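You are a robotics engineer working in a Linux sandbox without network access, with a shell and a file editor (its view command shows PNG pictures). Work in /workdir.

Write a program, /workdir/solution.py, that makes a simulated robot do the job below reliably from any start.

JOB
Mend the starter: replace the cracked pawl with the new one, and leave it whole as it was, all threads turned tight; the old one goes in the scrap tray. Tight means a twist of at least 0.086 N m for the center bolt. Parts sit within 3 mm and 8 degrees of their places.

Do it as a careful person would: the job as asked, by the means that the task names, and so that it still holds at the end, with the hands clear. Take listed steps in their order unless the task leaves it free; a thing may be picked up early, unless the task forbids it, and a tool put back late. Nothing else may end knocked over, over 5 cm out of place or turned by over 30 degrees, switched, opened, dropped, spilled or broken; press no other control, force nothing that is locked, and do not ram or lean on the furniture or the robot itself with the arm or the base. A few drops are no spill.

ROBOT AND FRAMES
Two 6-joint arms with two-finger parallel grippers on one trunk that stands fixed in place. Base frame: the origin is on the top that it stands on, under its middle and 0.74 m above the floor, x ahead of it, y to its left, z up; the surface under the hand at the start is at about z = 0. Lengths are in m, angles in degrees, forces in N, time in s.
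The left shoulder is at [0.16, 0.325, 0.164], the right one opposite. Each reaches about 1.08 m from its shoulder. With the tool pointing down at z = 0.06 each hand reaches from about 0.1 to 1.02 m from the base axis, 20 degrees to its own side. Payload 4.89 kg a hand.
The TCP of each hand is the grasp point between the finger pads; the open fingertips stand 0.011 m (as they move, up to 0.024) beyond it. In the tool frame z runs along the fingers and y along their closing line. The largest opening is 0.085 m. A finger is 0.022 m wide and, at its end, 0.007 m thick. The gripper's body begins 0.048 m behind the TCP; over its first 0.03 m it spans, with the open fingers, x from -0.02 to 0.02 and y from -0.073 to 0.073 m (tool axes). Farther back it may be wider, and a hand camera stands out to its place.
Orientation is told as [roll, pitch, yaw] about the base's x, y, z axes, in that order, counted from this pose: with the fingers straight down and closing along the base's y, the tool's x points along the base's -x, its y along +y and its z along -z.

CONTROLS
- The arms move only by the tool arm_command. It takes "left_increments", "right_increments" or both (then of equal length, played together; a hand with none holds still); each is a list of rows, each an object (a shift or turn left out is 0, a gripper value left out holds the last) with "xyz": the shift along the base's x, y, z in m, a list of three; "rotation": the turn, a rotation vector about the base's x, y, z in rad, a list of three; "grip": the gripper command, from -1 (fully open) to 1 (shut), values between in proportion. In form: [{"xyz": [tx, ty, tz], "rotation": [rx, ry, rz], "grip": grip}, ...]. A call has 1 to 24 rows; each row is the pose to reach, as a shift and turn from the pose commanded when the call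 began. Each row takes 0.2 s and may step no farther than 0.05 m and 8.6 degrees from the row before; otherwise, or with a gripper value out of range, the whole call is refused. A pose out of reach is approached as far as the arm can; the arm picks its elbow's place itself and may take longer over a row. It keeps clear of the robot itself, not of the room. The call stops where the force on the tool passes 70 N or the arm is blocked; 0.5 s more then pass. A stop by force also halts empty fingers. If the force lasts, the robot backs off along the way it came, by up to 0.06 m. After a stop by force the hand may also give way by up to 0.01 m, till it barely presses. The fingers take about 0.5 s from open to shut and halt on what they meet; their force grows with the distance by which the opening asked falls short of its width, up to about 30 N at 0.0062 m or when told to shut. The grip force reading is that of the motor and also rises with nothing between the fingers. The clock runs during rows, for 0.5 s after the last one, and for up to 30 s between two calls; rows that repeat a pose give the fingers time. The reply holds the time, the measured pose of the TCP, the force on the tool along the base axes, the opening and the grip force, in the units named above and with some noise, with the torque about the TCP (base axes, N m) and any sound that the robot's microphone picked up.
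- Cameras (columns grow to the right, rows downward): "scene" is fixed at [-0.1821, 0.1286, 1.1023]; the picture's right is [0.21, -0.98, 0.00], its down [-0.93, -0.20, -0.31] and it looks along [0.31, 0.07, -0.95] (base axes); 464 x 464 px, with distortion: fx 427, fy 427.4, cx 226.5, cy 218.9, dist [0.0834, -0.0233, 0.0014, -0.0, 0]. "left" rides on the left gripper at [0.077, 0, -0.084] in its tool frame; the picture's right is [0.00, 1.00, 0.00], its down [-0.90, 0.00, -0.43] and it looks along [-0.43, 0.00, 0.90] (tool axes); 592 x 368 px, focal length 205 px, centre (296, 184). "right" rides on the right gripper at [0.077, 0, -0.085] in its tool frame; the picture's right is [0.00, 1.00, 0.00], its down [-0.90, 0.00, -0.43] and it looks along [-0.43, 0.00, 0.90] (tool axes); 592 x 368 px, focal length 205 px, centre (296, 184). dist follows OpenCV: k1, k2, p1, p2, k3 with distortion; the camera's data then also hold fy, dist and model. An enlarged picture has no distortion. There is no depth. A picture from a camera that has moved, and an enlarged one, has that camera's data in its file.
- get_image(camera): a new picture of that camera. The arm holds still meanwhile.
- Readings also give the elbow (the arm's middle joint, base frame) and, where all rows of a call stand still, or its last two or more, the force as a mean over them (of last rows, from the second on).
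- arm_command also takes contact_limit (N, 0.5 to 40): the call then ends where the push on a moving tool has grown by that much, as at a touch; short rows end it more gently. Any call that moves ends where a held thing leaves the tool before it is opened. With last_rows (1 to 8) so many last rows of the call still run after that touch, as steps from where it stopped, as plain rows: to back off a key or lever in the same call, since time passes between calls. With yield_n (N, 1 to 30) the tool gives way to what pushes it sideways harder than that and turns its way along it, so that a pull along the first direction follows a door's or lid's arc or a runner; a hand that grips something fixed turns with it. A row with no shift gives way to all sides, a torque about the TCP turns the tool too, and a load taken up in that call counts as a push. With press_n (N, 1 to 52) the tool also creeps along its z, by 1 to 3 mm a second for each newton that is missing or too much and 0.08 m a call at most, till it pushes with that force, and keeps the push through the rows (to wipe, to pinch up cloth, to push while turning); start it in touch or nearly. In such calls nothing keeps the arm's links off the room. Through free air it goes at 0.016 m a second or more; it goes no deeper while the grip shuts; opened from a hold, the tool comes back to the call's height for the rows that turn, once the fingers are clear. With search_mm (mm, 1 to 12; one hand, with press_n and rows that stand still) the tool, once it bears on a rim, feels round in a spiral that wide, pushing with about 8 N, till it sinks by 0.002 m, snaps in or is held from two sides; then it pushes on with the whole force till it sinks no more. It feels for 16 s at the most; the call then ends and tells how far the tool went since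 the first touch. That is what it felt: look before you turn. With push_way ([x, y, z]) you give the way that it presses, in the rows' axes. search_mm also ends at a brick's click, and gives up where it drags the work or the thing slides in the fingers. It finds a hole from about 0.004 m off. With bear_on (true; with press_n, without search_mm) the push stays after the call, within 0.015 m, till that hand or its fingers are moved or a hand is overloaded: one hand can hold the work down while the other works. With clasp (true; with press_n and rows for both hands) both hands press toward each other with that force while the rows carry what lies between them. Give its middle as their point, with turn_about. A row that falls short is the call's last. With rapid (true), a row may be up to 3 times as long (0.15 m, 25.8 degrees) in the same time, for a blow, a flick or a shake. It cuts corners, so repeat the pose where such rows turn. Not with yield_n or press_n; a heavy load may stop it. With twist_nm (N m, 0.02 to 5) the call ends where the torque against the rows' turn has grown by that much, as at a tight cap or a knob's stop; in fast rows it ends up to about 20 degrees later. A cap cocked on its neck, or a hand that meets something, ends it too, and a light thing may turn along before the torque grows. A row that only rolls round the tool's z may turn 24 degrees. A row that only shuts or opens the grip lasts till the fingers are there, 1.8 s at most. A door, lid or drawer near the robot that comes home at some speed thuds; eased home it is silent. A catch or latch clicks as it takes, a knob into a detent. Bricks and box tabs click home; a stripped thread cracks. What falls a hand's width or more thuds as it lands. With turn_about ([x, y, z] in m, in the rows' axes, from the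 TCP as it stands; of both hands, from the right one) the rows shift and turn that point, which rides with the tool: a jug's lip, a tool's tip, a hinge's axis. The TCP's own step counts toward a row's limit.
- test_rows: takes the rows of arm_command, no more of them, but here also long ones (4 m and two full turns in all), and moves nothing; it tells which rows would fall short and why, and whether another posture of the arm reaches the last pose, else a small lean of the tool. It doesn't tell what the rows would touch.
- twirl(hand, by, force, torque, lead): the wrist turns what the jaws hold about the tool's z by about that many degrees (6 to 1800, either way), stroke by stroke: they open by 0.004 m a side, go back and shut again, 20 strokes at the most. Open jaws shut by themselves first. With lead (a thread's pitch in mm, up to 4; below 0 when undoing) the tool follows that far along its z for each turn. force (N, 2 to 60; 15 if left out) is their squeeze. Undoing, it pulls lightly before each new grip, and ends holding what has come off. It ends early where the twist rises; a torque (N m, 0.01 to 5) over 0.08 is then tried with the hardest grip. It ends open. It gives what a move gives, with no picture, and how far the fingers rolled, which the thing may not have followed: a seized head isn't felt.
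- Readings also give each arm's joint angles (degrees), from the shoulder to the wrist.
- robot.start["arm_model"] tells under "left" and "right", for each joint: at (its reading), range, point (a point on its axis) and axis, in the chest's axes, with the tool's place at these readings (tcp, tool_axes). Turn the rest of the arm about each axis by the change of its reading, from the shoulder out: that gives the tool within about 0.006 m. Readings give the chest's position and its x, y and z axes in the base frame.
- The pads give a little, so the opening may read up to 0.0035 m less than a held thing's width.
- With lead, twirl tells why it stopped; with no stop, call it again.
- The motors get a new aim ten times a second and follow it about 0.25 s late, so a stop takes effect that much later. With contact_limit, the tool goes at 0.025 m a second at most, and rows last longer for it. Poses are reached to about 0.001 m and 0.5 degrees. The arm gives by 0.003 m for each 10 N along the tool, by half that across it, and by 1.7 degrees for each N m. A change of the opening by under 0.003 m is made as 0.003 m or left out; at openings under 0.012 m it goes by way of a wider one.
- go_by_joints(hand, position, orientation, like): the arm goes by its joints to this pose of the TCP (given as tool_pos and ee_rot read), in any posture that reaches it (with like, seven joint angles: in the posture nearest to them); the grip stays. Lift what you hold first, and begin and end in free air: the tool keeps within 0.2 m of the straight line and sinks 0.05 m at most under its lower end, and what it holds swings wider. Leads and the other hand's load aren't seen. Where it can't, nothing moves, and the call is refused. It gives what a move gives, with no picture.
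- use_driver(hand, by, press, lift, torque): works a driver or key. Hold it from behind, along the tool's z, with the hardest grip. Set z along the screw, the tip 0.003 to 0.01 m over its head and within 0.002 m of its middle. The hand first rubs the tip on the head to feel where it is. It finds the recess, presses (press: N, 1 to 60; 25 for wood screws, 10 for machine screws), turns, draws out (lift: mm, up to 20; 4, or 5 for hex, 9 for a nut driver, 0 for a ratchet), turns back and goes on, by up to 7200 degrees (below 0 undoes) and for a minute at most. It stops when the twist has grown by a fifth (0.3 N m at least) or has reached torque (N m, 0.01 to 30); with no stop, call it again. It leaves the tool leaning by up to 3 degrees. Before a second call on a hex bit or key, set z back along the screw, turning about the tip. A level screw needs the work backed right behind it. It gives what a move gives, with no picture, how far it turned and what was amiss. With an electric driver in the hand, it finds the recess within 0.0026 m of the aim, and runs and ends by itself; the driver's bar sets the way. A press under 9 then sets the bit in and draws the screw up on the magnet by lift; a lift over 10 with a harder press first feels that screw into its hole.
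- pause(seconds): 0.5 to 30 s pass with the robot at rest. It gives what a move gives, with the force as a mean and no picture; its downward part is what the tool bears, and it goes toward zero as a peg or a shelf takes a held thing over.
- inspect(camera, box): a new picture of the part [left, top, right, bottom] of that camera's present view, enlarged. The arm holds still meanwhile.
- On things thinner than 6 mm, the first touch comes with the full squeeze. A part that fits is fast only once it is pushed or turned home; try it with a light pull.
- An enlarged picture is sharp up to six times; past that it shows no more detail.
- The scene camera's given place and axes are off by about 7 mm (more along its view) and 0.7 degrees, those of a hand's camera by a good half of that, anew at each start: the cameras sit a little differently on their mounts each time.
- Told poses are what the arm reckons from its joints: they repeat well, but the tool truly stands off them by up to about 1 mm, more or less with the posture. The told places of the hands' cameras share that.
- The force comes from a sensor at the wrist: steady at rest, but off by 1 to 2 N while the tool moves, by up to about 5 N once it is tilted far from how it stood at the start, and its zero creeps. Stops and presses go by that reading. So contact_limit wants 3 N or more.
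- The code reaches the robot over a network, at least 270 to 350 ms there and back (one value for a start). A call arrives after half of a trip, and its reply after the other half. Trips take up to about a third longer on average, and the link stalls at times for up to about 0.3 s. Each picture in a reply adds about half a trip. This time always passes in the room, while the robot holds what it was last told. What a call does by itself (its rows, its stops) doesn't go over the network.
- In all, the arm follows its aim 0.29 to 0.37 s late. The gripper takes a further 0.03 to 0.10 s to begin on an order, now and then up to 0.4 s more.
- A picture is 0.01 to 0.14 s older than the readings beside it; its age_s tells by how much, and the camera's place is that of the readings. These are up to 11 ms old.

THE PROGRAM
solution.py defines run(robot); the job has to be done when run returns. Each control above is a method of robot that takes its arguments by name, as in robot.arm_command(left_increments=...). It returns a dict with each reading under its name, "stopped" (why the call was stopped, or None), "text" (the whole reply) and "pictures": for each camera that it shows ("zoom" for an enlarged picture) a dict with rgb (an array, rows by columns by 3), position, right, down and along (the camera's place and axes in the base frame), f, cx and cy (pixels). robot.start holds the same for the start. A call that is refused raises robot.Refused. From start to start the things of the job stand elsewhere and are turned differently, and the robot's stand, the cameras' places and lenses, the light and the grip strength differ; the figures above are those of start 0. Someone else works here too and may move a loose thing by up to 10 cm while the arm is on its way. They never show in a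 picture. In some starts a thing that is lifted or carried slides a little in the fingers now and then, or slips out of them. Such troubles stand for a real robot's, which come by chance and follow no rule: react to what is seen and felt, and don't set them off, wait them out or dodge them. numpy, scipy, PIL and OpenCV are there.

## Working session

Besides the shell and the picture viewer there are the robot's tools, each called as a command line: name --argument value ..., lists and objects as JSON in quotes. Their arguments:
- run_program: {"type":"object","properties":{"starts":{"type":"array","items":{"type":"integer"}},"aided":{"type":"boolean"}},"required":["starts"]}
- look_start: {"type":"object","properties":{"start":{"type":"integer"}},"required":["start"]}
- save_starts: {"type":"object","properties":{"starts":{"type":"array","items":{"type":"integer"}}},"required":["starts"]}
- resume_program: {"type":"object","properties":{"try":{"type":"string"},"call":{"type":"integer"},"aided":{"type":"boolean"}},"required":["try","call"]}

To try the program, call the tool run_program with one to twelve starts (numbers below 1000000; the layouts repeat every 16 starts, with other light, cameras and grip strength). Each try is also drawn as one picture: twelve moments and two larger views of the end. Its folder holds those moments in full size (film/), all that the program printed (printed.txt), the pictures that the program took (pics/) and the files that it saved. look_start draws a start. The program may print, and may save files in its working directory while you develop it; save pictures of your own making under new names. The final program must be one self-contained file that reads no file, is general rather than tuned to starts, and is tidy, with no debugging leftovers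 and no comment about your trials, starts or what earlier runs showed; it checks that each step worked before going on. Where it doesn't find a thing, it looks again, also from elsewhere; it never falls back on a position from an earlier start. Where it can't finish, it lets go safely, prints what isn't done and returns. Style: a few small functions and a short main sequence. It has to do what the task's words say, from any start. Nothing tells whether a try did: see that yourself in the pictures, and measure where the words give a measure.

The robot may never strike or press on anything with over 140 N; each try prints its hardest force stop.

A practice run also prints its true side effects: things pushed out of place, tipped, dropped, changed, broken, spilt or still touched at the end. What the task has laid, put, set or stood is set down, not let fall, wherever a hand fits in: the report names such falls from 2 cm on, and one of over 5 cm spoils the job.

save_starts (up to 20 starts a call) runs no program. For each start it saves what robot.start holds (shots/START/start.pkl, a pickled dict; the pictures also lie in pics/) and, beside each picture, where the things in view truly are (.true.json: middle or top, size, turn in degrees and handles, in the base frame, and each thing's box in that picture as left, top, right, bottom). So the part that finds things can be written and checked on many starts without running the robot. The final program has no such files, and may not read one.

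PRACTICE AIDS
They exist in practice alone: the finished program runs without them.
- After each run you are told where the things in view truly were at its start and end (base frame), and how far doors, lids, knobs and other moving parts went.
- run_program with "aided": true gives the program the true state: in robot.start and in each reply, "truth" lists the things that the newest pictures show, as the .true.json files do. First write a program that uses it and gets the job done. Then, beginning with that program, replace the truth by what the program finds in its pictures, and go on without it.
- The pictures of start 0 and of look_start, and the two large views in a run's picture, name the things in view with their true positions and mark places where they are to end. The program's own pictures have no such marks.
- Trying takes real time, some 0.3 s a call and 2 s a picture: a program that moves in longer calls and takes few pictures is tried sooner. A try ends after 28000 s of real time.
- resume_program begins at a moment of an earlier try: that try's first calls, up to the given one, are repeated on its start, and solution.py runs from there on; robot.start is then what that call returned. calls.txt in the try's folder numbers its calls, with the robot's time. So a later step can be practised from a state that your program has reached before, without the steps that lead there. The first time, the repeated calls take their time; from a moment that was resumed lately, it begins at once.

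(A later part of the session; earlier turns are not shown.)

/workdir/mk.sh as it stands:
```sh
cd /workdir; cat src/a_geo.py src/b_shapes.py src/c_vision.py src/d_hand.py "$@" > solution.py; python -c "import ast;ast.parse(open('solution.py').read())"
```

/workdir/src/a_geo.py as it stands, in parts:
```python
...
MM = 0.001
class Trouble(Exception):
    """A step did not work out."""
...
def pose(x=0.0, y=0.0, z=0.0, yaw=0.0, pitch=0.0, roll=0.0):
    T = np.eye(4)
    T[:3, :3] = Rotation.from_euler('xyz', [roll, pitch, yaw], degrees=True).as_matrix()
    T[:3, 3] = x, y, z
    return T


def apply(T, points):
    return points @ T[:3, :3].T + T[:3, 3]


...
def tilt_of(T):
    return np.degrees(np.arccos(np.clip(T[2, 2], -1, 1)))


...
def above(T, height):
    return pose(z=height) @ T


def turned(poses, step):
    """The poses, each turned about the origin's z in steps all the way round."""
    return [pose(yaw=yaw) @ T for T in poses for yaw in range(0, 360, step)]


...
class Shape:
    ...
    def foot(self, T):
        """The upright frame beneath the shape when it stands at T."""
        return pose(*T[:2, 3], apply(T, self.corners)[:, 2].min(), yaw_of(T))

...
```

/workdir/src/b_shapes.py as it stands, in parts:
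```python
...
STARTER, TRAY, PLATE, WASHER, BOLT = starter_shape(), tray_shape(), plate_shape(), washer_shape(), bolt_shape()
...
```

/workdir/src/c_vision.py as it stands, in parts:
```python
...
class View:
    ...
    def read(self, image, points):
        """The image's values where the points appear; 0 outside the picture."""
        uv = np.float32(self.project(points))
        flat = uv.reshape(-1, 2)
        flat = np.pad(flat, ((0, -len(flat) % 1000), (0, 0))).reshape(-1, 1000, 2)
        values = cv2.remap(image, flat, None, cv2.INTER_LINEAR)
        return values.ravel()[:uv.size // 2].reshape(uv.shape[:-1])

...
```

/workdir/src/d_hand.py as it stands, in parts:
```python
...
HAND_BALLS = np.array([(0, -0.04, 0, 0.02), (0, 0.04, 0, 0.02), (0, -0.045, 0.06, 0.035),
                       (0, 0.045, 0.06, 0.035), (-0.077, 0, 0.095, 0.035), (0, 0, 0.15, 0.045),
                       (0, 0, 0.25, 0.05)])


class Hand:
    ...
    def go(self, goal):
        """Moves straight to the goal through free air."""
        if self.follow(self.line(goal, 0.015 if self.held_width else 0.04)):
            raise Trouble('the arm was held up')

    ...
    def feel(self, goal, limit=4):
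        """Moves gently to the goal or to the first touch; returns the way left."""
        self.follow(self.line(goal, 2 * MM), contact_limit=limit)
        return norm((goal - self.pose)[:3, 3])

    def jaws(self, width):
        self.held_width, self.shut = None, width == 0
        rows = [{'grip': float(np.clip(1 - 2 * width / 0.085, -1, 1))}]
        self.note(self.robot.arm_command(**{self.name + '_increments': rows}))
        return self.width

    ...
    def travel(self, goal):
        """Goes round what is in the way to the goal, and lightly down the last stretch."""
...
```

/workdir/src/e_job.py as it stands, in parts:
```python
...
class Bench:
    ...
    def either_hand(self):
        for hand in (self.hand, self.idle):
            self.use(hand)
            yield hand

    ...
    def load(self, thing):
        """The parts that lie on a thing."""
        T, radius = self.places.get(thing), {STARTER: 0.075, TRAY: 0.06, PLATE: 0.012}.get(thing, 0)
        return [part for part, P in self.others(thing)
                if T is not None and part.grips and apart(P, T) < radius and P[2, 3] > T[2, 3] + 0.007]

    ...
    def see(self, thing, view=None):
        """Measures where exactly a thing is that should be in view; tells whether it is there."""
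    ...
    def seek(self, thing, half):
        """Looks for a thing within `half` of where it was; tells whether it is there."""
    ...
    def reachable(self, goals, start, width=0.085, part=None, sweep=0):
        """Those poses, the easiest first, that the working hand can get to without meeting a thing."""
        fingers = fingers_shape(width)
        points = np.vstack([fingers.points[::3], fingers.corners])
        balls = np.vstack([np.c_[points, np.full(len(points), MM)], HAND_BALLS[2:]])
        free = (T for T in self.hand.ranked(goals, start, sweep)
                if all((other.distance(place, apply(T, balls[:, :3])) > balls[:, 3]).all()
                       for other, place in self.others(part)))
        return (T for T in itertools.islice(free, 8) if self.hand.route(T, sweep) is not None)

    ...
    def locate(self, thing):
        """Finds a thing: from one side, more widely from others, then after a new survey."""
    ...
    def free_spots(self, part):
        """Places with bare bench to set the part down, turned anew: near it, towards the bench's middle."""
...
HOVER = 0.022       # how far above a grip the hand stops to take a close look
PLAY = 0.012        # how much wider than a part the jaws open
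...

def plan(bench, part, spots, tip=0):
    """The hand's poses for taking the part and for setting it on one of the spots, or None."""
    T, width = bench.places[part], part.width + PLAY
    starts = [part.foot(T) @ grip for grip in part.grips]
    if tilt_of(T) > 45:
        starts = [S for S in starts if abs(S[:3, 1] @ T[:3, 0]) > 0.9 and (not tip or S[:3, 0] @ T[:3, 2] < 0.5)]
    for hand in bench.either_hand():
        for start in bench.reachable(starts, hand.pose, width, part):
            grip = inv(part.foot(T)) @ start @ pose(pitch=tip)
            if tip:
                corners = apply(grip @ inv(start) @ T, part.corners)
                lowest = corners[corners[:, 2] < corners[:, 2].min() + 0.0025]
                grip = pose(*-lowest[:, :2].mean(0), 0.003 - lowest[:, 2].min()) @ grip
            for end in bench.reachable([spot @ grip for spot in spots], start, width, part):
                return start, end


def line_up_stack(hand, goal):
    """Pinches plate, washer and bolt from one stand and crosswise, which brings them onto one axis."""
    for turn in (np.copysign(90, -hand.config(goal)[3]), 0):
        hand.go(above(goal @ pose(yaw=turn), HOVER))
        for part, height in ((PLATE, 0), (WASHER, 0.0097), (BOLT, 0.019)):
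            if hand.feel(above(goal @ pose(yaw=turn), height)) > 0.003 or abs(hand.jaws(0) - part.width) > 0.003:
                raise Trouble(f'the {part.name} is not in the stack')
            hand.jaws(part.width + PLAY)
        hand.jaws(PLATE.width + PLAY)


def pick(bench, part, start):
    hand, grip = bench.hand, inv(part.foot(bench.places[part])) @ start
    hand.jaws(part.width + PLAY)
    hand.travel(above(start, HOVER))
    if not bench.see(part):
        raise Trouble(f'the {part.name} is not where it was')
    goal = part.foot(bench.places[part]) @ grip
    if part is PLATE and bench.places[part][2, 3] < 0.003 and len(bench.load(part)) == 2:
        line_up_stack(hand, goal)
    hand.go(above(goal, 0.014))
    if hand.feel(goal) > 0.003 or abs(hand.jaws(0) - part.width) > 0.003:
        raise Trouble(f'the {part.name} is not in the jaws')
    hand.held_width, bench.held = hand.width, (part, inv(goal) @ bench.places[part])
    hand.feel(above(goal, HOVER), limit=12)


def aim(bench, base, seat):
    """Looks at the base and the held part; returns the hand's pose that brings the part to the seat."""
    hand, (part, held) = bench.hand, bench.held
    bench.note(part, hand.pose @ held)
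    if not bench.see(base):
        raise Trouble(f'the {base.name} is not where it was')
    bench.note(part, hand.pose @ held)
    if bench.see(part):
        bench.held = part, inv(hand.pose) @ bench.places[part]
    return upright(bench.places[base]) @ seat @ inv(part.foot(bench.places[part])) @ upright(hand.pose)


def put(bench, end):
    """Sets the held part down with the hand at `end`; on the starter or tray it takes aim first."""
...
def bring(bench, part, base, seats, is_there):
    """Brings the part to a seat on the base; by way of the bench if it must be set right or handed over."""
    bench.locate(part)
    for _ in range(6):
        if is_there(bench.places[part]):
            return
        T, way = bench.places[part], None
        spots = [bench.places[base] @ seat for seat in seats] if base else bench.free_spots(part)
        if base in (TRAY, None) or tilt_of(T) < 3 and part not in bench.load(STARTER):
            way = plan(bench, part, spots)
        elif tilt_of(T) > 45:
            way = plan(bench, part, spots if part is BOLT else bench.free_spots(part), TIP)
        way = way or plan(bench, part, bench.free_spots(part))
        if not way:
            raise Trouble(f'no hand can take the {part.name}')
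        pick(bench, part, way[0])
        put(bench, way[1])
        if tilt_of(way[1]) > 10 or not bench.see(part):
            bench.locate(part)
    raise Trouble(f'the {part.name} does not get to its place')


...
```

View /workdir/m.png

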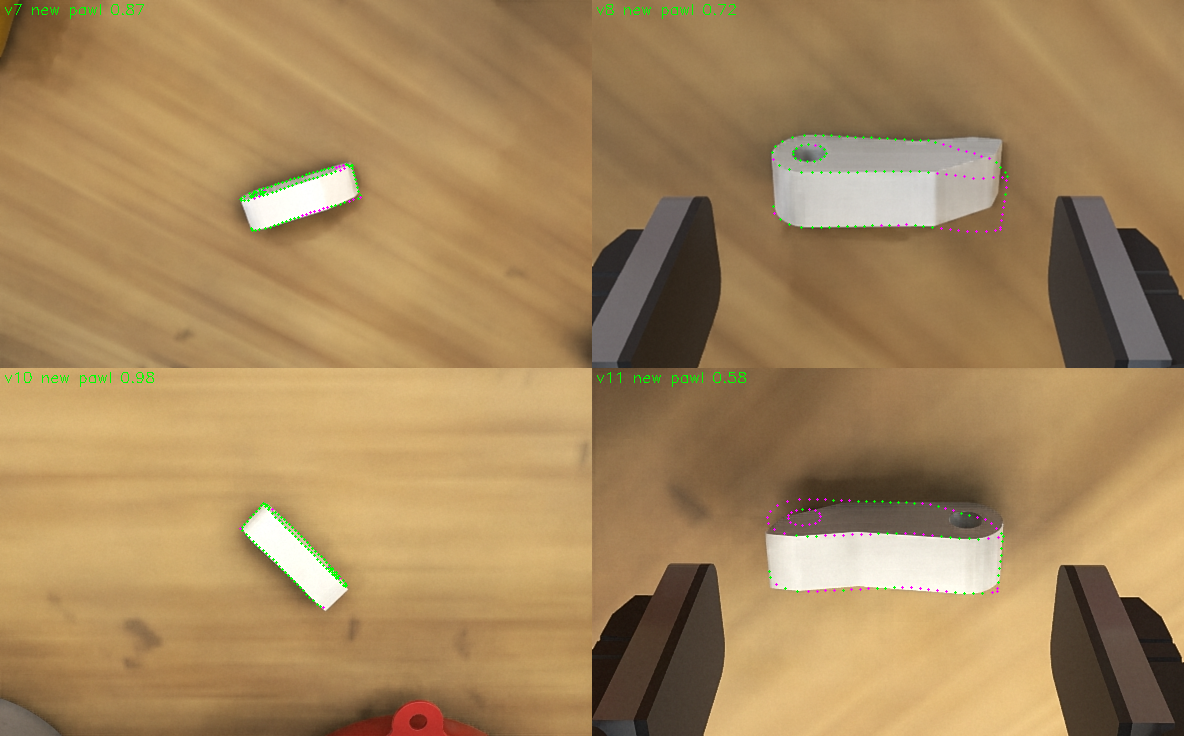

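```bash
cd /workdir; python - <<'E'
import re
p='src/e_job.py'; s=open(p).read()
def rep(a,b):
    global s
    assert s.count(a)==1,(a,s.count(a)); s=s.replace(a,b)
rep("balls = np.vstack([np.c_[points, np.full(len(points), MM)], HAND_BALLS[2:]])",
    "balls = np.vstack([np.c_[points, np.full(len(points), MM)], HAND_BALLS[2:], WRIST_BALL])")
a=s.index('def plan('); b=s.index('def line_up_stack')
s=s[:a]+'''def plan(bench, part, spots, tip=0, anyhow=False):
    """The hand's poses for taking the part and for setting it on one of the spots, or None."""
    T, width = bench.places[part], part.width + PLAY
    proper, askew = ([part.foot(T) @ grip for grip in grips] for grips in (part.grips, turned(part.grips[:1], 15)))
    if tilt_of(T) > 45:
        proper = [S for S in proper if abs(S[:3, 1] @ T[:3, 0]) > 0.9 and (not tip or S[:3, 0] @ T[:3, 2] < 0.5)]
    for hand in bench.either_hand():
        choices = (bench.reachable(starts, hand.pose, width, part) for starts in (proper, askew * anyhow))
        for start in itertools.chain(*choices):
            grip = inv(part.foot(T)) @ start @ pose(pitch=tip)
            if tip:
                corners = apply(grip @ inv(start) @ T, part.corners)
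                lowest = corners[corners[:, 2] < corners[:, 2].min() + 0.0025]
                grip = pose(*-lowest[:, :2].mean(0), 0.003 - lowest[:, 2].min()) @ grip
            for end in bench.reachable([spot @ grip for spot in spots], start, width, part):
                return start, end


'''+s[b:]
a=s.index('def pick('); b=s.index('def aim(')
s=s[:a]+'''def pick(bench, part, start):
    """Takes the part with the hand at about `start`; not if it lies otherwise when seen from close by."""
    hand, believed = bench.hand, bench.places[part]
    hand.jaws(part.width + PLAY)
    hand.travel(above(start, HOVER))
    if not (bench.see(part) if tilt_of(believed) < 45 else bench.seek(part, 0.009)):
        raise Trouble(f'the {part.name} is not where it was')
    T, grip = bench.places[part], inv(part.foot(believed)) @ start
    if np.trace(inv(believed) @ T) < 3.8:
        return False
    goal, askew = part.foot(T) @ grip, not any(np.allclose(grip, proper, atol=0.01) for proper in part.grips)
    if part is PLATE and T[2, 3] < 0.003 and len(bench.load(part)) == 2:
        line_up_stack(hand, goal)
    hand.go(above(goal, 0.014))
    if hand.feel(goal) > 0.003 or not (0.008 if askew else part.width - 0.003) < hand.jaws(0) < part.width + 0.003:
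        raise Trouble(f'the {part.name} is not in the jaws')
    hand.held_width, bench.held = hand.width, (part, inv(goal) @ T)
    hand.feel(above(goal, HOVER), limit=12)
    return True


'''+s[b:]
rep("way = way or plan(bench, part, bench.free_spots(part))","way = way or plan(bench, part, bench.free_spots(part), anyhow=True)")
rep('''        pick(bench, part, way[0])
        put(bench, way[1])
        if tilt_of(way[1]) > 10 or not bench.see(part):
            bench.locate(part)
''','''        if pick(bench, part, way[0]):
            put(bench, way[1])
            if tilt_of(way[1]) > 10 or not bench.see(part):
                bench.locate(part)
''')
rep("    for _ in range(6):\n        if is_there","    for _ in range(8):\n        if is_there")
open(p,'w').write(s)
p='src/d_hand.py'; s=open(p).read()
rep("(0, 0, 0.25, 0.05)])\n","(0, 0, 0.25, 0.05)])\nWRIST_BALL = (0, 0, 0.29, 0.11)\n")
open(p,'w').write(s)
E
python - <<'E'
import pickle,numpy as np
d=pickle.load(open('/workdir/shots/0/start.pkl','rb')); m=d['arm_model']['right']
print(m.keys() if isinstance(m,dict) else m)
for j in m['joints']: print(np.round(np.array(j['point'])-m['tcp'],3),np.round(j['axis'],2))
E
sh mk.sh src/e_job.py src/dbg.py; python -c "import solution"
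```

```text
dict_keys(['at', 'range', 'point', 'axis', 'slides', 'tcp', 'tool_axes'])Traceback (most recent call last):
  File "<stdin>", line 4, in <module>
KeyError: 'joints'
```

```bash
cd /workdir; python - <<'E'
import pickle,numpy as np
d=pickle.load(open('/workdir/shots/0/start.pkl','rb')); m=d['arm_model']['right']
for p,a in zip(m['point'],m['axis']): print(np.round(np.array(p)-m['tcp'],3),np.round(a,2))
E
```

```text
[-0.328 -0.443 -0.164] [0. 0. 1.]
[-0.416 -0.336 -0.164] [-0.63  0.77  0.  ]
[-0.416 -0.336 -0.164] [0. 0. 0.]
[-0.299 -0.41   0.259] [-0.63  0.77  0.  ]
[ 0.004 -0.162  0.242] [ 0.63 -0.77  0.  ]
[-0.077 -0.064  0.242] [-0.77 -0.63  0.  ]
[ 0.    -0.     0.142] [-0.  0. -1.]
```

run_program --starts '[33,34,35,37,38,40,41,42,44,45,46,47]' --aided true

```text
start 33: the program ran to its end; ended at 1830 s after 936 calls; force stops 0; side effects: none; picture: runs/028_start33/film.png
truly, at the start (base frame, m): recoil starter middle [0.16, 0.223, 0.027], turned -66.0 degrees; friction plate middle [0.145, 0.216, 0.044], turned -66.0 degrees; electrical tape roll middle [0.529, -0.03, 0.57], turned -87.0 degrees; recoil starter leaflet middle [0.451, 0.035, 0.133], turned -83.0 degrees; silicone spray can middle [0.529, 0.47, 0.661], turned -86.0 degrees; oil filter middle [0.529, -0.24, 0.601], turned -92.0 degrees
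truly, at the end (base frame, m): recoil starter middle [0.157, 0.236, 0.027], turned -68.0 degrees; new pawl middle [0.12, 0.215, 0.032], turned -67.0 degrees; starter pawl middle [0.163, 0.244, 0.032], turned 114.0 degrees; friction plate middle [0.142, 0.23, 0.044], turned -89.0 degrees; spacer washer middle [0.142, 0.23, 0.054], turned -97.0 degrees; center bolt middle [0.142, 0.229, 0.053], turned 17.0 degrees; cracked pawl middle [0.118, -0.191, 0.01], turned -79.0 degrees
While trying to tighten the center bolt: the bolt does not get tight.
While trying to tighten the center bolt: the bolt does not get tight.
While trying to tighten the center bolt: the bolt does not get tight.
While trying to tighten the center bolt: the bolt does not get tight.
Not done: tighten the center bolt.
end 1829.4 cpu 41

start 34: the program ran to its end; ended at 823 s after 405 calls; force stops 0; side effects: none; picture: runs/028_start34/film.png
truly, at the start (base frame, m): recoil starter middle [0.036, -0.176, 0.027], turned 99.0 degrees; starter pawl middle [0.028, -0.183, 0.032], turned -81.0 degrees; friction plate middle [0.052, -0.173, 0.044], turned 99.0 degrees; spacer washer middle [0.052, -0.173, 0.054], turned 99.0 degrees; center bolt middle [0.052, -0.173, 0.053], turned 99.0 degrees; cracked pawl middle [0.077, -0.164, 0.032], turned 99.0 degrees
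truly, at the end (base frame, m): recoil starter middle [0.037, -0.174, 0.027], turned 90.0 degrees; new pawl middle [0.079, -0.168, 0.032], turned 91.0 degrees; starter pawl middle [0.027, -0.18, 0.032], turned -90.0 degrees; friction plate middle [0.053, -0.174, 0.044], turned 55.0 degrees; spacer washer middle [0.053, -0.174, 0.054], turned 53.0 degrees; center bolt middle [0.053, -0.174, 0.053], turned 162.0 degrees; cracked pawl middle [0.031, 0.19, 0.01], turned 100.0 degrees
The starter is mended.
end 822.8 cpu 25

start 35: the program ran to its end; ended at 786 s after 326 calls; force stops 0; side effects: none; picture: runs/028_start35/film.png
truly, at the start (base frame, m): recoil starter middle [0.058, -0.179, 0.027], turned 91.0 degrees; new pawl middle [0.116, -0.036, 0.006], turned 61.0 degrees; starter pawl middle [0.049, -0.185, 0.032], turned -89.0 degrees; friction plate middle [0.074, -0.179, 0.044], turned 91.0 degrees; spacer washer middle [0.074, -0.179, 0.054], turned 91.0 degrees; center bolt middle [0.074, -0.179, 0.053], turned 91.0 degrees; cracked pawl middle [0.1, -0.173, 0.032], turned 91.0 degrees; scrap top [0.015, 0.17, 0.004], turned 90.0 degrees
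truly, at the end (base frame, m): recoil starter middle [0.061, -0.178, 0.027], turned 92.0 degrees; new pawl middle [0.103, -0.171, 0.032], turned 93.0 degrees; starter pawl middle [0.052, -0.184, 0.032], turned -88.0 degrees; friction plate middle [0.077, -0.178, 0.044], turned 17.0 degrees; spacer washer middle [0.078, -0.178, 0.054], turned 18.0 degrees; center bolt middle [0.078, -0.178, 0.053], turned 169.0 degrees
The starter is mended.
end 785.3 cpu 24

start 37: the program ran to its end; ended at 934 s after 459 calls; force stops 0; side effects: none; picture: runs/028_start37/film.png
truly, at the start (base frame, m): recoil starter middle [0.068, 0.161, 0.027], turned -104.0 degrees; new pawl middle [0.02, -0.143, 0.006], turned 173.0 degrees; starter pawl middle [0.078, 0.164, 0.032], turned 76.0 degrees; friction plate middle [0.052, 0.165, 0.044], turned -104.0 degrees; spacer washer middle [0.052, 0.165, 0.054], turned -104.0 degrees; center bolt middle [0.052, 0.165, 0.053], turned -104.0 degrees; cracked pawl middle [0.025, 0.165, 0.032], turned -104.0 degrees; scrap top [0.135, -0.22, 0.004], turned -90.0 degrees; recoil starter leaflet middle [0.395, 0.01, 0.133], turned -107.0 degrees; scrap tray middle [0.135, -0.22, 0.015], turned -90.0 degrees
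truly, at the end (base frame, m): recoil starter middle [0.067, 0.162, 0.027], turned -105.0 degrees; new pawl middle [0.025, 0.167, 0.032], turned -105.0 degrees; starter pawl middle [0.078, 0.165, 0.032], turned 75.0 degrees; friction plate middle [0.051, 0.166, 0.044], turned -133.0 degrees; spacer washer middle [0.051, 0.166, 0.054], turned -162.0 degrees; center bolt middle [0.051, 0.166, 0.053], turned 7.0 degrees; cracked pawl middle [0.118, -0.191, 0.01], turned -80.0 degrees; scrap top [0.134, -0.215, 0.004], turned -91.0 degrees
While trying to set the new pawl on its pin: the new pawl is not where it was.
The starter is mended.
end 933.6 cpu 29

start 38: the program ran to its end; ended at 826 s after 364 calls; force stops 0; side effects: none; picture: runs/028_start38/film.png
truly, at the start (base frame, m): recoil starter middle [0.13, -0.175, 0.027], turned 102.0 degrees; starter pawl middle [0.122, -0.183, 0.032], turned -78.0 degrees; friction plate middle [0.146, -0.172, 0.044], turned 102.0 degrees; spacer washer middle [0.146, -0.172, 0.054], turned 102.0 degrees; center bolt middle [0.146, -0.172, 0.053], turned 102.0 degrees; cracked pawl middle [0.17, -0.161, 0.032], turned 102.0 degrees; scrap top [0.015, 0.17, 0.004], turned 90.0 degrees
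truly, at the end (base frame, m): recoil starter middle [0.131, -0.175, 0.027], turned 102.0 degrees; new pawl middle [0.171, -0.161, 0.032], turned 103.0 degrees; starter pawl middle [0.123, -0.183, 0.032], turned -78.0 degrees; friction plate middle [0.147, -0.172, 0.044], turned 38.0 degrees; spacer washer middle [0.147, -0.172, 0.054], turned 38.0 degrees; center bolt middle [0.147, -0.172, 0.053], turned 177.0 degrees; cracked pawl middle [0.013, 0.147, 0.01], turned 43.0 degrees; scrap top [0.015, 0.17, 0.004], turned 90.0 degrees
While trying to set the new pawl on its pin: the new pawl is not where it was.
The starter is mended.
end 826.3 cpu 27

start 40: the program ran to its end; ended at 847 s after 383 calls; force stops 0; side effects: none; picture: runs/028_start40/film.png
truly, at the start (base frame, m): recoil starter middle [0.173, 0.022, 0.027], turned -84.0 degrees; new pawl middle [0.136, -0.173, 0.006], turned -123.0 degrees; starter pawl middle [0.182, 0.029, 0.032], turned 96.0 degrees; friction plate middle [0.157, 0.021, 0.044], turned -84.0 degrees; spacer washer middle [0.157, 0.021, 0.054], turned -84.0 degrees; center bolt middle [0.157, 0.021, 0.053], turned -84.0 degrees; cracked pawl middle [0.132, 0.013, 0.032], turned -84.0 degrees; scrap top [0.009, -0.192, 0.004], turned -89.0 degrees; recoil starter leaflet middle [0.432, 0.106, 0.133], turned -88.0 degrees
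truly, at the end (base frame, m): recoil starter middle [0.171, 0.022, 0.027], turned -86.0 degrees; new pawl middle [0.13, 0.014, 0.032], turned -85.0 degrees; starter pawl middle [0.18, 0.028, 0.032], turned 93.0 degrees; friction plate middle [0.155, 0.021, 0.044], turned -131.0 degrees; spacer washer middle [0.154, 0.021, 0.054], turned -132.0 degrees; center bolt middle [0.155, 0.021, 0.053], turned 8.0 degrees; cracked pawl middle [0.029, -0.162, 0.01], turned -77.0 degrees; scrap top [0.009, -0.187, 0.004], turned -88.0 degrees
The starter is mended.
end 846.8 cpu 26

start 41: the program ran to its end; ended at 890 s after 392 calls; force stops 0; side effects: none; picture: runs/028_start41/film.png
truly, at the start (base frame, m): recoil starter middle [0.044, -0.17, 0.027], turned 109.0 degrees; new pawl middle [0.111, -0.017, 0.006], turned 89.0 degrees; starter pawl middle [0.037, -0.179, 0.032], turned -71.0 degrees; friction plate middle [0.059, -0.165, 0.044], turned 109.0 degrees; spacer washer middle [0.059, -0.165, 0.054], turned 109.0 degrees; center bolt middle [0.059, -0.165, 0.053], turned 109.0 degrees; cracked pawl middle [0.082, -0.151, 0.032], turned 109.0 degrees; scrap top [0.015, 0.17, 0.004], turned 90.0 degrees
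truly, at the end (base frame, m): recoil starter middle [0.045, -0.169, 0.027], turned 109.0 degrees; new pawl middle [0.083, -0.15, 0.032], turned 109.0 degrees; starter pawl middle [0.038, -0.177, 0.032], turned -71.0 degrees; friction plate middle [0.061, -0.164, 0.044], turned 144.0 degrees; spacer washer middle [0.061, -0.164, 0.054], turned 142.0 degrees; center bolt middle [0.061, -0.164, 0.053], turned -89.0 degrees; cracked pawl middle [0.015, 0.143, 0.01], turned 162.0 degrees; scrap top [0.015, 0.17, 0.004], turned 90.0 degrees
While trying to put the friction plate, washer and bolt back: a part slipped out of the fingers.
The starter is mended.
end 889.7 cpu 25

start 42: the program ran to its end; ended at 1062 s after 665 calls; force stops 0; side effects: none; picture: runs/028_start42/film.png
truly, at the start (base frame, m): recoil starter middle [0.043, 0.2, 0.027], turned -88.0 degrees; new pawl middle [-0.122, 0.089, 0.006], turned 129.0 degrees; friction plate middle [0.026, 0.2, 0.044], turned -88.0 degrees; spacer washer middle [0.026, 0.2, 0.054], turned -88.0 degrees; center bolt middle [0.026, 0.2, 0.053], turned -88.0 degrees; cracked pawl middle [0.001, 0.193, 0.032], turned -88.0 degrees; scrap top [0.035, -0.17, 0.004], turned -90.0 degrees; recoil starter leaflet middle [0.319, 0.152, 0.133], turned -108.0 degrees; scrap tray middle [0.035, -0.17, 0.015], turned -90.0 degrees
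truly, at the end (base frame, m): recoil starter middle [0.041, 0.197, 0.027], turned -89.0 degrees; new pawl middle [-0.001, 0.191, 0.032], turned -88.0 degrees; starter pawl middle [0.05, 0.203, 0.032], turned 92.0 degrees; friction plate middle [0.025, 0.196, 0.044], turned 82.0 degrees; spacer washer middle [0.025, 0.197, 0.054], turned 82.0 degrees; center bolt middle [0.024, 0.197, 0.053], turned -176.0 degrees; cracked pawl middle [0.059, -0.14, 0.01], turned -78.0 degrees; scrap top [0.036, -0.165, 0.004], turned -89.0 degrees
The starter is mended.
end 1061.8 cpu 28

start 44: the program ran to its end; ended at 670 s after 360 calls; force stops 0; side effects: none; picture: runs/028_start44/film.png
truly, at the start (base frame, m): recoil starter middle [0.144, -0.146, 0.027], turned 86.0 degrees; new pawl middle [-0.009, -0.152, 0.006], turned 81.0 degrees; starter pawl middle [0.134, -0.151, 0.032], turned -94.0 degrees; friction plate middle [0.16, -0.147, 0.044], turned 86.0 degrees; spacer washer middle [0.16, -0.147, 0.054], turned 86.0 degrees; center bolt middle [0.16, -0.147, 0.053], turned 86.0 degrees; cracked pawl middle [0.187, -0.143, 0.032], turned 86.0 degrees; scrap top [0.015, 0.17, 0.004], turned 90.0 degrees
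truly, at the end (base frame, m): recoil starter middle [0.144, -0.146, 0.027], turned 86.0 degrees; new pawl middle [0.187, -0.143, 0.032], turned 86.0 degrees; starter pawl middle [0.135, -0.151, 0.032], turned -94.0 degrees; friction plate middle [0.156, -0.11, 0.038], turned -19.0 degrees; spacer washer middle [0.171, -0.164, 0.037], turned 58.0 degrees; center bolt middle [0.177, -0.172, 0.036], turned 1.0 degrees; cracked pawl middle [0.013, 0.146, 0.01], turned 42.0 degrees
While trying to put the friction plate, washer and bolt back: a part slipped out of the fingers.
While trying to put the friction plate, washer and bolt back: the friction plate is not in the jaws.
While trying to put the friction plate, washer and bolt back: the friction plate is not in the jaws.
While trying to put the friction plate, washer and bolt back: the friction plate is not in the jaws.
Not done: put the friction plate, washer and bolt back; tighten the center bolt.
end 670.0 cpu 24

start 45: the program ran to its end; ended at 756 s after 397 calls; force stops 1, the hardest at 70 N; side effects: none; picture: runs/028_start45/film.png
truly, at the start (base frame, m): recoil starter middle [0.053, -0.239, 0.027], turned 97.0 degrees; new pawl middle [0.209, 0.03, 0.006], turned 175.0 degrees; friction plate middle [0.069, -0.237, 0.044], turned 97.0 degrees; spacer washer middle [0.069, -0.237, 0.054], turned 97.0 degrees; center bolt middle [0.069, -0.237, 0.053], turned 97.0 degrees; cracked pawl middle [0.094, -0.228, 0.032], turned 97.0 degrees; scrap top [0.015, 0.17, 0.004], turned 90.0 degrees
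truly, at the end (base frame, m): recoil starter middle [0.052, -0.216, 0.027], turned 63.0 degrees; new pawl middle [0.174, -0.046, 0.006], turned 115.0 degrees; starter pawl middle [0.041, -0.216, 0.032], turned -119.0 degrees; friction plate middle [0.16, -0.135, 0.006], turned 55.0 degrees; spacer washer middle [0.16, -0.135, 0.015], turned 55.0 degrees; center bolt middle [0.16, -0.135, 0.015], turned 163.0 degrees; cracked pawl middle [0.013, 0.146, 0.01], turned 41.0 degrees; scrap top [0.015, 0.17, 0.004], turned 90.0 degrees
While trying to set the new pawl on its pin: the starter is not where it was.
While trying to set the new pawl on its pin: the starter is not where it was.
While trying to set the new pawl on its pin: the starter is not where it was.
While trying to set the new pawl on its pin: the starter is not where it was.
Not done: set the new pawl on its pin; put the friction plate, washer and bolt back; tighten the center bolt.
end 755.9 cpu 38

start 46: the program ran to its end; ended at 819 s after 340 calls; force stops 0; side effects: none; picture: runs/028_start46/film.png
truly, at the start (base frame, m): recoil starter middle [0.022, -0.203, 0.027], turned 89.0 degrees; new pawl middle [0.156, 0.02, 0.006], turned 67.0 degrees; starter pawl middle [0.012, -0.209, 0.032], turned -91.0 degrees; friction plate middle [0.038, -0.204, 0.044], turned 89.0 degrees; spacer washer middle [0.038, -0.204, 0.054], turned 89.0 degrees; center bolt middle [0.038, -0.204, 0.053], turned 89.0 degrees; cracked pawl middle [0.064, -0.198, 0.032], turned 89.0 degrees; scrap top [0.015, 0.17, 0.004], turned 90.0 degrees
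truly, at the end (base frame, m): recoil starter middle [0.023, -0.202, 0.027], turned 90.0 degrees; new pawl middle [0.065, -0.196, 0.032], turned 91.0 degrees; starter pawl middle [0.014, -0.208, 0.032], turned -89.0 degrees; friction plate middle [0.039, -0.203, 0.044], turned 45.0 degrees; spacer washer middle [0.039, -0.203, 0.054], turned 42.0 degrees; center bolt middle [0.039, -0.202, 0.053], turned -169.0 degrees; cracked pawl middle [0.014, 0.146, 0.01], turned 41.0 degrees; scrap top [0.015, 0.17, 0.004], turned 90.0 degrees
The starter is mended.
end 818.9 cpu 24

start 47: the program ran to its end; ended at 900 s after 398 calls; force stops 0; side effects: none; picture: runs/028_start47/film.png
truly, at the start (base frame, m): recoil starter middle [0.155, -0.177, 0.027], turned 142.0 degrees; new pawl middle [-0.008, -0.079, 0.006], turned 147.0 degrees; starter pawl middle [0.153, -0.188, 0.032], turned -38.0 degrees; friction plate middle [0.165, -0.164, 0.044], turned 142.0 degrees; spacer washer middle [0.165, -0.164, 0.054], turned 142.0 degrees; center bolt middle [0.165, -0.164, 0.053], turned 142.0 degrees; cracked pawl middle [0.176, -0.14, 0.032], turned 142.0 degrees; scrap top [0.015, 0.17, 0.004], turned 90.0 degrees
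truly, at the end (base frame, m): recoil starter middle [0.155, -0.177, 0.027], turned 141.0 degrees; new pawl middle [0.178, -0.141, 0.032], turned 140.0 degrees; starter pawl middle [0.154, -0.187, 0.032], turned -39.0 degrees; friction plate middle [0.166, -0.164, 0.044], turned 87.0 degrees; spacer washer middle [0.166, -0.163, 0.054], turned 87.0 degrees; center bolt middle [0.166, -0.164, 0.053], turned -143.0 degrees; cracked pawl middle [0.013, 0.146, 0.01], turned 42.0 degrees; scrap top [0.015, 0.17, 0.004], turned 90.0 degrees
The starter is mended.
end 900.2 cpu 26
```

```bash
cd /workdir; grep -n '=====' runs/028_start33/log.txt; grep -e touch_bolt -e press_turn -e 'stop: .*tw' runs/028_start33/log.txt | cut -c1-160 | head -24; for k in 34 35 37 38 40 41 42 46 47; do echo; echo -n "$k: "; grep -e touch_bolt -e press_turn runs/028_start$k/log.txt | awk '{printf "%s%s ", substr($3,1,1), substr($4,1,5)}'; done
```

```text
1:[0 0] ===== size_up
11:[42 75] ===== slacken_bolt
18:[55 97] ===== undo_bolt
40:[107 318] ===== lift_plate
55:[140 360] ===== scrap_old_pawl
91:[258 463] ===== fit_new_pawl
108:[306 538] ===== refit_plate
140:[373 638] ===== tighten_bolt
202:[517 1008] ===== tighten_bolt
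264:[657 1281] ===== tighten_bolt
326:[793 1548] ===== tighten_bolt
[52 87] touch_bolt 0.8 | bolt [145, 216, 53] y-66 t0; washer [145, 216, 54] y-66 t0; plate [145, 216, 44] y-66 t0; starter [160, 223, 27] y-66 t0; 
[55 97] press_turn -0.05 
[66 111] touch_bolt 0.8 | bolt [145, 217, 53] y-20 t0; washer [145, 217, 54] y-66 t0; plate [145, 217, 44] y-66 t0; starter [160, 223, 27] y-66 t0; 
[83 198] touch_bolt 3.2 | bolt [145, 217, 56] y-170 t0; washer [145, 217, 54] y-66 t0; plate [145, 217, 44] y-66 t0; starter [160, 224, 27] y-66 t0; 
[100 286] touch_bolt 6.1 | bolt [144, 217, 59] y39 t0; washer [144, 217, 54] y-66 t0; plate [144, 217, 44] y-66 t0; starter [159, 224, 27] y-66 t0; 
[383 650] touch_bolt 6.8 | bolt [142, 216, 59] y57 t0; washer [142, 216, 54] y-80 t0; plate [142, 216, 44] y-81 t0; starter [157, 223, 27] y-65 t0; 
[400 735] touch_bolt 3.7 | bolt [141, 216, 56] y59 t0; washer [141, 216, 54] y-80 t0; plate [142, 216, 44] y-81 t0; starter [156, 223, 27] y-65 t0; 
[417 809] touch_bolt 1.3 | bolt [142, 216, 54] y-110 t0; washer [142, 216, 54] y-81 t0; plate [142, 216, 44] y-81 t0; starter [157, 223, 27] y-65 t0; 
[420 819] press_turn 0.0 
[430 835] touch_bolt 0.9 | bolt [142, 216, 53] y101 t0; washer [142, 216, 54] y-81 t0; plate [142, 216, 44] y-81 t0; starter [157, 223, 27] y-65 t0; 
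[433 845] press_turn 0.049999999999999996 
[443 861] touch_bolt 0.8 | bolt [142, 216, 53] y40 t0; washer [142, 217, 54] y-81 t0; plate [142, 217, 44] y-81 t0; starter [157, 223, 27] y-65 t0; 
[446 871] press_turn 0.020000000000000004 
[456 886] touch_bolt 0.9 | bolt [142, 217, 53] y38 t0; washer [142, 217, 54] y-82 t0; plate [142, 217, 44] y-82 t0; starter [157, 224, 27] y-65 t0; 
[459 897] press_turn 0.05 
[470 914] touch_bolt 0.9 | bolt [142, 217, 53] y36 t0; washer [142, 218, 54] y-83 t0; plate [142, 218, 44] y-82 t0; starter [157, 224, 27] y-65 t0; 
[473 924] press_turn 0.039999999999999994 
[483 940] touch_bolt 0.7 | bolt [142, 218, 53] y35 t0; washer [142, 218, 54] y-83 t0; plate [142, 218, 44] y-82 t0; starter [157, 225, 27] y-65 t0; 
[486 950] press_turn 0.02 
[496 966] touch_bolt 0.8 | bolt [142, 218, 53] y35 t0; washer [142, 219, 54] y-84 t0; plate [142, 219, 44] y-83 t0; starter [157, 225, 27] y-65 t0; 
[499 976] press_turn 0.07 
[511 995] touch_bolt 0.8 | bolt [142, 218, 53] y34 t0; washer [142, 219, 54] y-84 t0; plate [142, 219, 44] y-83 t0; starter [157, 225, 27] y-65 t0; 
[514 1005] press_turn 0.05 
[528 1026] touch_bolt 0.7 | bolt [142, 219, 53] y33 t0; washer [142, 219, 54] y-85 t0; plate [142, 219, 44] y-83 t0; starter [157, 226, 27] y-65 t0; 

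34: t-0.2 p-0.01 t-0.1 t2.6 t5.3 t6.6 t3.3 t0.2 p0.17 
35: t0.2 p-0.02 t0.3 t2.7 t5.3 t6.2 t3.2 t0.5 p0.139 
37: t0.0 p-0.03 t0.3 t2.9 t5.6 t6.1 t3.5 t0.4 p0.13 t0.2 p0.16 
38: t0.4 p-0.03 t0.4 t2.9 t5.4 t6.3 t3.1 t0.9 p0.0 t0.5 p0.17 
40: t0.5 p-0.04 t0.8 t3.2 t5.8 t6.2 t3.4 t0.8 p0.05 t0.4 p0.17 
41: t0.1 p0.0 t0.1 t2.7 t5.2 t6.2 t3.0 t0.2 p-0.01 t-0.2 p0.16 
42: t0.4 p-0.02 t0.7 t3.1 t5.7 t6.5 t3.5 t0.7 p0.040 t0.4 p0.04 t0.5 p0.15 
46: t0.3 p-0.03 t0.3 t3.1 t5.7 t6.1 t3.1 t0.6 p0.019 t0.3 p0.14 
47: t0.2 p-0.02 t0.2 t2.9 t5.4 t6.2 t3.2 t0.7 p0.199 
```

```bash
cd /workdir; grep -n '=====' runs/028_start45/log.txt; grep -n -B12 -A12 '70 N' runs/028_start45/log.txt | cut -c1-190 | head -60
```

```text
1:[0 0] ===== size_up
11:[42 75] ===== slacken_bolt
18:[55 99] ===== undo_bolt
40:[107 328] ===== lift_plate
55:[140 370] ===== scrap_old_pawl
94:[253 527] ===== fit_new_pawl
108:[288 586] ===== fit_new_pawl
122:[323 639] ===== fit_new_pawl
136:[358 691] ===== fit_new_pawl
61-[159 396] best_fit v16 cracked pawl 1.00 [95.3, -223.6, 32.1, 88.0, -0.1, 0.0] | pawl [93, -224, 32] y100 t0; 
62-[163 411] travel left [270.0, 860.2, 330.5, 90.0] tw 10 crowd 0.0 
63-[166 418] travel right [219.9, 0.1, 330.1, -90.0] tw -142 crowd 0.0 
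64-[169 420] best_fit v17 fingers 0.99 [219.6, 0.4, 331.1, -90.1, -0.2, 0.0] |  
65-[173 420] route NONE right [95.3, -223.6, 50.5, 28.0] 
66-[177 420] route NONE right [95.3, -223.6, 50.5, 43.0] 
67-[181 420] route NONE right [95.3, -223.6, 50.5, 58.0] 
68-[185 420] route NONE right [95.3, -223.6, 50.5, -122.0] 
69-[188 433] travel right [270.0, -859.8, 329.9, -90.3] tw -10 crowd 0.0 
70-[196 447] travel left [95.3, -223.5, 72.8, -122.2] tw -47 crowd 0.0 
71-[198 448] best_fit v18 cracked pawl 1.00 [95.4, -223.9, 32.1, 88.3, 0.2, 0.2] | pawl [93, -224, 32] y100 t0; 
72-[200 453] feel left 0.2 at [95.5, -223.9, 50.6, -121.7, 0.0, 0.0] F [-0.3, -0.3, 0.3] 
73:[201 454]    stop: stopped in row 1 (left hand): the force on the tool passed its limit at 70 N (the readings are from after the stop); the commanded
74-[201 454] jaws 12.8 gf 38.5 
75-[202 457] feel left 1.2 at [95.7, -224.5, 71.4, -121.7, -0.1, 0.1] F [0.0, 0.0, -0.1] 
76-[206 464] travel left [219.8, -225.3, 46.1, -76.7] tw -12 crowd 0.0 
77-[207 467]    stop: stopped in row 12 (left hand): the force on the tool changed by as much as was asked; the commanded pose now lies on the row's lin
78-[207 467] feel left 5.3 at [219.8, -225.2, 27.7, -76.7, 0.2, -0.0] F [0.7, -0.1, 0.5] 
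79-[211 471] best_fit v19 cracked pawl 0.40 [217.0, -230.3, 9.3, 122.0, -0.1, 0.0] | pawl [221, -231, 6] y109 t0; 
80-[215 471] route NONE left [219.8, -260.1, 125.0, -90.0] 
81-[220 478] travel left [237.5, -254.7, 125.3, -60.3] tw 4 crowd 0.0 
82-[222 480] best_fit v20 cracked pawl 0.98 [223.7, -230.5, 5.9, 98.2, 0.0, -0.2] | pawl [221, -231, 6] y109 t0; 
83-[233 494] travel left [223.7, -230.6, 46.1, 8.2] tw 73 crowd 0.0 
84-[235 495] best_fit v21 cracked pawl 0.92 [223.9, -230.6, 5.9, 97.7, -0.0, -0.2] | pawl [221, -231, 6] y109 t0; 
85-[237 500] feel left 0.4 at [223.7, -230.9, 24.1, 7.7, 0.3, 0.2] F [-0.5, 0.1, -0.8] 
```

```bash
cd /workdir; sed -n 40,61p runs/028_start45/log.txt | cut -c1-170; sed -n 94,107p runs/028_start45/log.txt | cut -c1-170; echo; awk '/refit_plate/{f=1} f' runs/028_start44/log.txt | grep -v 'force on the tool ch' | cut -c1-220 | sed -n 20,50p
```

```text
[107 328] ===== lift_plate
[112 333] travel left [99.9, -217.8, 125.2, 30.3] tw 105 crowd 0.0 
[114 334] best_fit v7 starter 1.00 [69.4, -234.7, 0.2, -140.5, 0.0, -0.0] | starter [53, -237, 27] y99 t0; 
[116 337] best_fit v8 friction plate 0.98 [69.2, -234.6, 38.0, -140.4, -0.1, -0.0] | plate [69, -235, 44] y99 t0; 
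[123 344] travel left [69.4, -234.5, 88.5, 39.5] tw 117 crowd 0.0 
[125 345] best_fit v9 friction plate 0.99 [69.0, -234.5, 38.0, -140.4, 0.1, 0.1] | plate [69, -235, 44] y99 t0; 
[127 349] feel left 0.2 at [69.0, -234.5, 66.2, 39.5, 0.2, -0.1] F [-0.2, -0.3, 0.0] 
[128 350] jaws 30.0 gf 38.5 
[129 354] feel left 0.6 at [68.5, -234.3, 88.6, 39.5, 0.0, -0.1] F [0.2, -0.5, -1.4] 
[133 361] travel left [160.1, -134.9, 50.6, -5.3] tw 61 crowd 0.0 
[134 364]    stop: stopped in row 13 (left hand): the force on the tool changed by as much as was asked; the commanded pose now lies on the row's lin
[134 364] feel left 1.6 at [160.3, -135.3, 28.0, -5.3, -0.1, 0.0] F [-0.2, -0.6, 0.4] 
[138 368] best_fit v10 friction plate 0.95 [160.4, -135.1, -0.6, 174.8, 0.3, 0.1] | plate [160, -135, 6] y55 t0; 
[140 370] best_fit v11 center bolt 0.95 [161.0, -135.9, 31.2, 161.7, 0.4, 0.6] | bolt [160, -135, 15] y163 t0; 
[140 370] best_fit v12 spacer washer 0.89 [160.3, -135.3, 15.0, 174.4, 0.3, 0.1] | washer [160, -135, 15] y55 t0; 
[140 370] ===== scrap_old_pawl
[145 378] travel left [21.6, 138.1, 125.2, -59.9] tw 10 crowd 0.0 
[147 379] best_fit v13 scrap tray 0.96 [15.2, 169.7, -0.0, -90.0, 0.0, -0.0] | tray [15, 170, 15] y90 t0; 
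[153 391] travel left [38.8, -217.1, 125.2, 149.9] tw -130 crowd 0.0 
[155 392] best_fit v14 starter 1.00 [69.0, -233.9, 0.1, -140.5, -0.1, -0.0] | starter [53, -237, 27] y100 t0; 
[157 394] best_fit v15 cracked pawl 0.22 [41.0, -218.9, 32.1, -156.5, -0.0, -0.1] | pawl [93, -224, 32] y100 t0; 
[159 396] best_fit v16 cracked pawl 1.00 [95.3, -223.6, 32.1, 88.0, -0.1, 0.0] | pawl [93, -224, 32] y100 t0; 
[253 527] ===== fit_new_pawl
[258 536] travel left [176.6, 28.1, 124.7, -179.7] tw -125 crowd 0.0 
[260 537] best_fit v25 new pawl 0.99 [209.2, 32.3, 6.0, 164.2, -0.0, 0.1] | pawl [209, 30, 6] y175 t0; 
[267 550] travel left [209.7, 32.0, 46.5, -105.9] tw -56 crowd 0.0 
[269 551] best_fit v26 new pawl 0.99 [209.4, 32.3, 6.0, 164.1, -0.0, 0.1] | pawl [209, 30, 6] y175 t0; 
[271 555] feel left 0.3 at [209.2, 32.3, 24.3, -105.9, -0.2, 0.2] F [0.0, 0.2, -0.7] 
[272 557] jaws 44.1 gf 38.9 
[273 560] feel left 0.4 at [209.2, 32.6, 46.5, -105.9, -0.2, 0.2] F [0.3, 0.7, -0.9] 
[277 568] travel left [46.7, -216.1, 72.7, -61.6] tw 18 crowd 0.0 
[279 569] best_fit v27 starter 0.45 [63.5, -228.1, -0.0, -144.7, -0.4, -0.3] | starter [52, -216, 27] y63 t0; 
[279 569] TROUBLE the starter is not where it was bolt [160, -135, 15] y163 t0; washer [160, -135, 15] y55 t0; plate [160, -135, 6] y55 t0; pawl [48, -218, 55] y-140 t0; 
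[284 580] travel left [175.2, -45.4, 29.3, -166.5] tw -107 crowd 0.0 
[285 582]    stop: stopped in row 5 (left hand): the force on the tool changed by as much as was asked; the commanded pose now lies on the row's line
[285 582] feel left 4.1 at [175.2, -45.8, 24.1, -166.5, 0.1, 0.1] F [0.1, 0.0, 0.1] 

[278 575] feel left 0.3 at [205.6, -15.2, 49.6, -58.8, -0.1, -0.2] F [-0.6, 0.1, -1.7] 
[280 578] TROUBLE a part slipped out of the fingers bolt [162, -150, 78] y113 t41; washer [161, -146, 73] y-19 t3; plate [159, -134, 57] y-18 t18; pawl [187, -143, 32] y85 t0; pawl [13, 146, 10] y42 t0;
[281 579] feel left 71.1 at [161.2, -145.8, 91.1, -63.9, 0.1, 0.0] F [-0.5, 0.8, -0.5] 
[284 583] ===== refit_plate
[289 588] travel right [179.0, -177.4, 124.8, -59.9] tw -94 crowd 0.0 
[291 589] best_fit v28 starter 0.99 [161.4, -146.4, 0.0, 86.0, 0.1, -0.0] | starter [144, -146, 27] y86 t0; 
[293 591] best_fit v29 friction plate 0.40 [156.6, -144.8, 62.6, -3.9, 0.0, 0.2] | plate [155, -111, 38] y-20 t14; 
[295 593] best_fit v30 friction plate 0.71 [155.9, -111.0, 26.2, -0.9, -0.1, -0.3] | plate [155, -111, 38] y-20 t14; 
[295 593] best_fit v31 friction plate 0.98 [155.7, -111.7, 30.7, -0.8, 3.5, -12.6] | plate [155, -111, 38] y-20 t14; 
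[302 603] travel right [155.5, -111.3, 74.9, 59.1] tw 11 crowd 0.0 
[304 604] best_fit v32 friction plate 0.98 [155.9, -111.1, 30.9, 1.4, 3.3, -12.5] | plate [155, -111, 38] y-20 t14; 
[306 608] feel left 7.7 at [155.8, -110.9, 60.6, 61.2, 0.0, -0.5] F [-0.1, 0.8, 0.9] 
[306 608] TROUBLE the friction plate is not in the jaws bolt [177, -172, 36] y1 t104; washer [171, -164, 37] y58 t117; plate [156, -111, 39] y-20 t15; pawl [187, -143, 32] y86 t0; pawl [13, 146, 10] y42 t0;
[309 612] ===== refit_plate
[315 618] travel right [161.8, -111.3, 125.0, 90.0] tw 42 crowd 0.0 
[317 619] best_fit v33 starter 1.00 [161.3, -146.9, 0.0, 86.0, 0.1, 0.0] | starter [144, -146, 27] y86 t0; 
[319 621] best_fit v34 friction plate 0.99 [156.0, -111.4, 30.9, 1.1, 3.4, -12.7] | plate [156, -111, 38] y-19 t14; 
[326 629] travel right [155.5, -111.5, 75.1, 90.9] tw 42 crowd 0.0 
[328 630] best_fit v35 friction plate 0.99 [156.0, -111.2, 31.2, 1.2, 3.4, -12.5] | plate [156, -111, 38] y-19 t14; 
[330 634] feel left 7.6 at [155.9, -110.9, 60.8, 91.4, -0.1, 0.2] F [-0.8, 0.5, 1.8] 
[330 634] TROUBLE the friction plate is not in the jaws bolt [177, -172, 36] y1 t104; washer [171, -164, 37] y58 t117; plate [156, -110, 39] y-18 t16; pawl [187, -143, 32] y86 t0; pawl [13, 146, 10] y42 t0;
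[333 637] ===== refit_plate
[338 642] travel right [162.0, -111.5, 124.8, 90.0] tw 42 crowd 0.0 
[340 643] best_fit v36 starter 1.00 [161.4, -146.8, 0.1, 86.0, 0.1, 0.1] | starter [144, -146, 27] y86 t0; 
[342 645] best_fit v37 friction plate 0.99 [156.3, -111.3, 31.2, 1.4, 3.5, -12.8] | plate [156, -111, 38] y-19 t14; 
[349 652] travel right [156.6, -111.6, 75.3, 91.5] tw 43 crowd 0.0 
[351 654] best_fit v38 friction plate 1.00 [156.3, -111.1, 31.4, 1.4, 3.4, -12.7] | plate [156, -111, 38] y-19 t14; 
[353 657] feel left 7.5 at [156.3, -111.2, 60.8, 91.5, 0.2, -0.1] F [-0.5, 0.6, 1.0] 
[353 657] TROUBLE the friction plate is not in the jaws bolt [177, -172, 36] y1 t104; washer [171, -164, 37] y58 t117; plate [156, -110, 39] y-18 t16; pawl [187, -143, 32] y86 t0; pawl [13, 146, 10] y42 t0;
[360 670] travel right [270.2, -859.6, 329.7, -89.9] tw -10 crowd 0.0 
```

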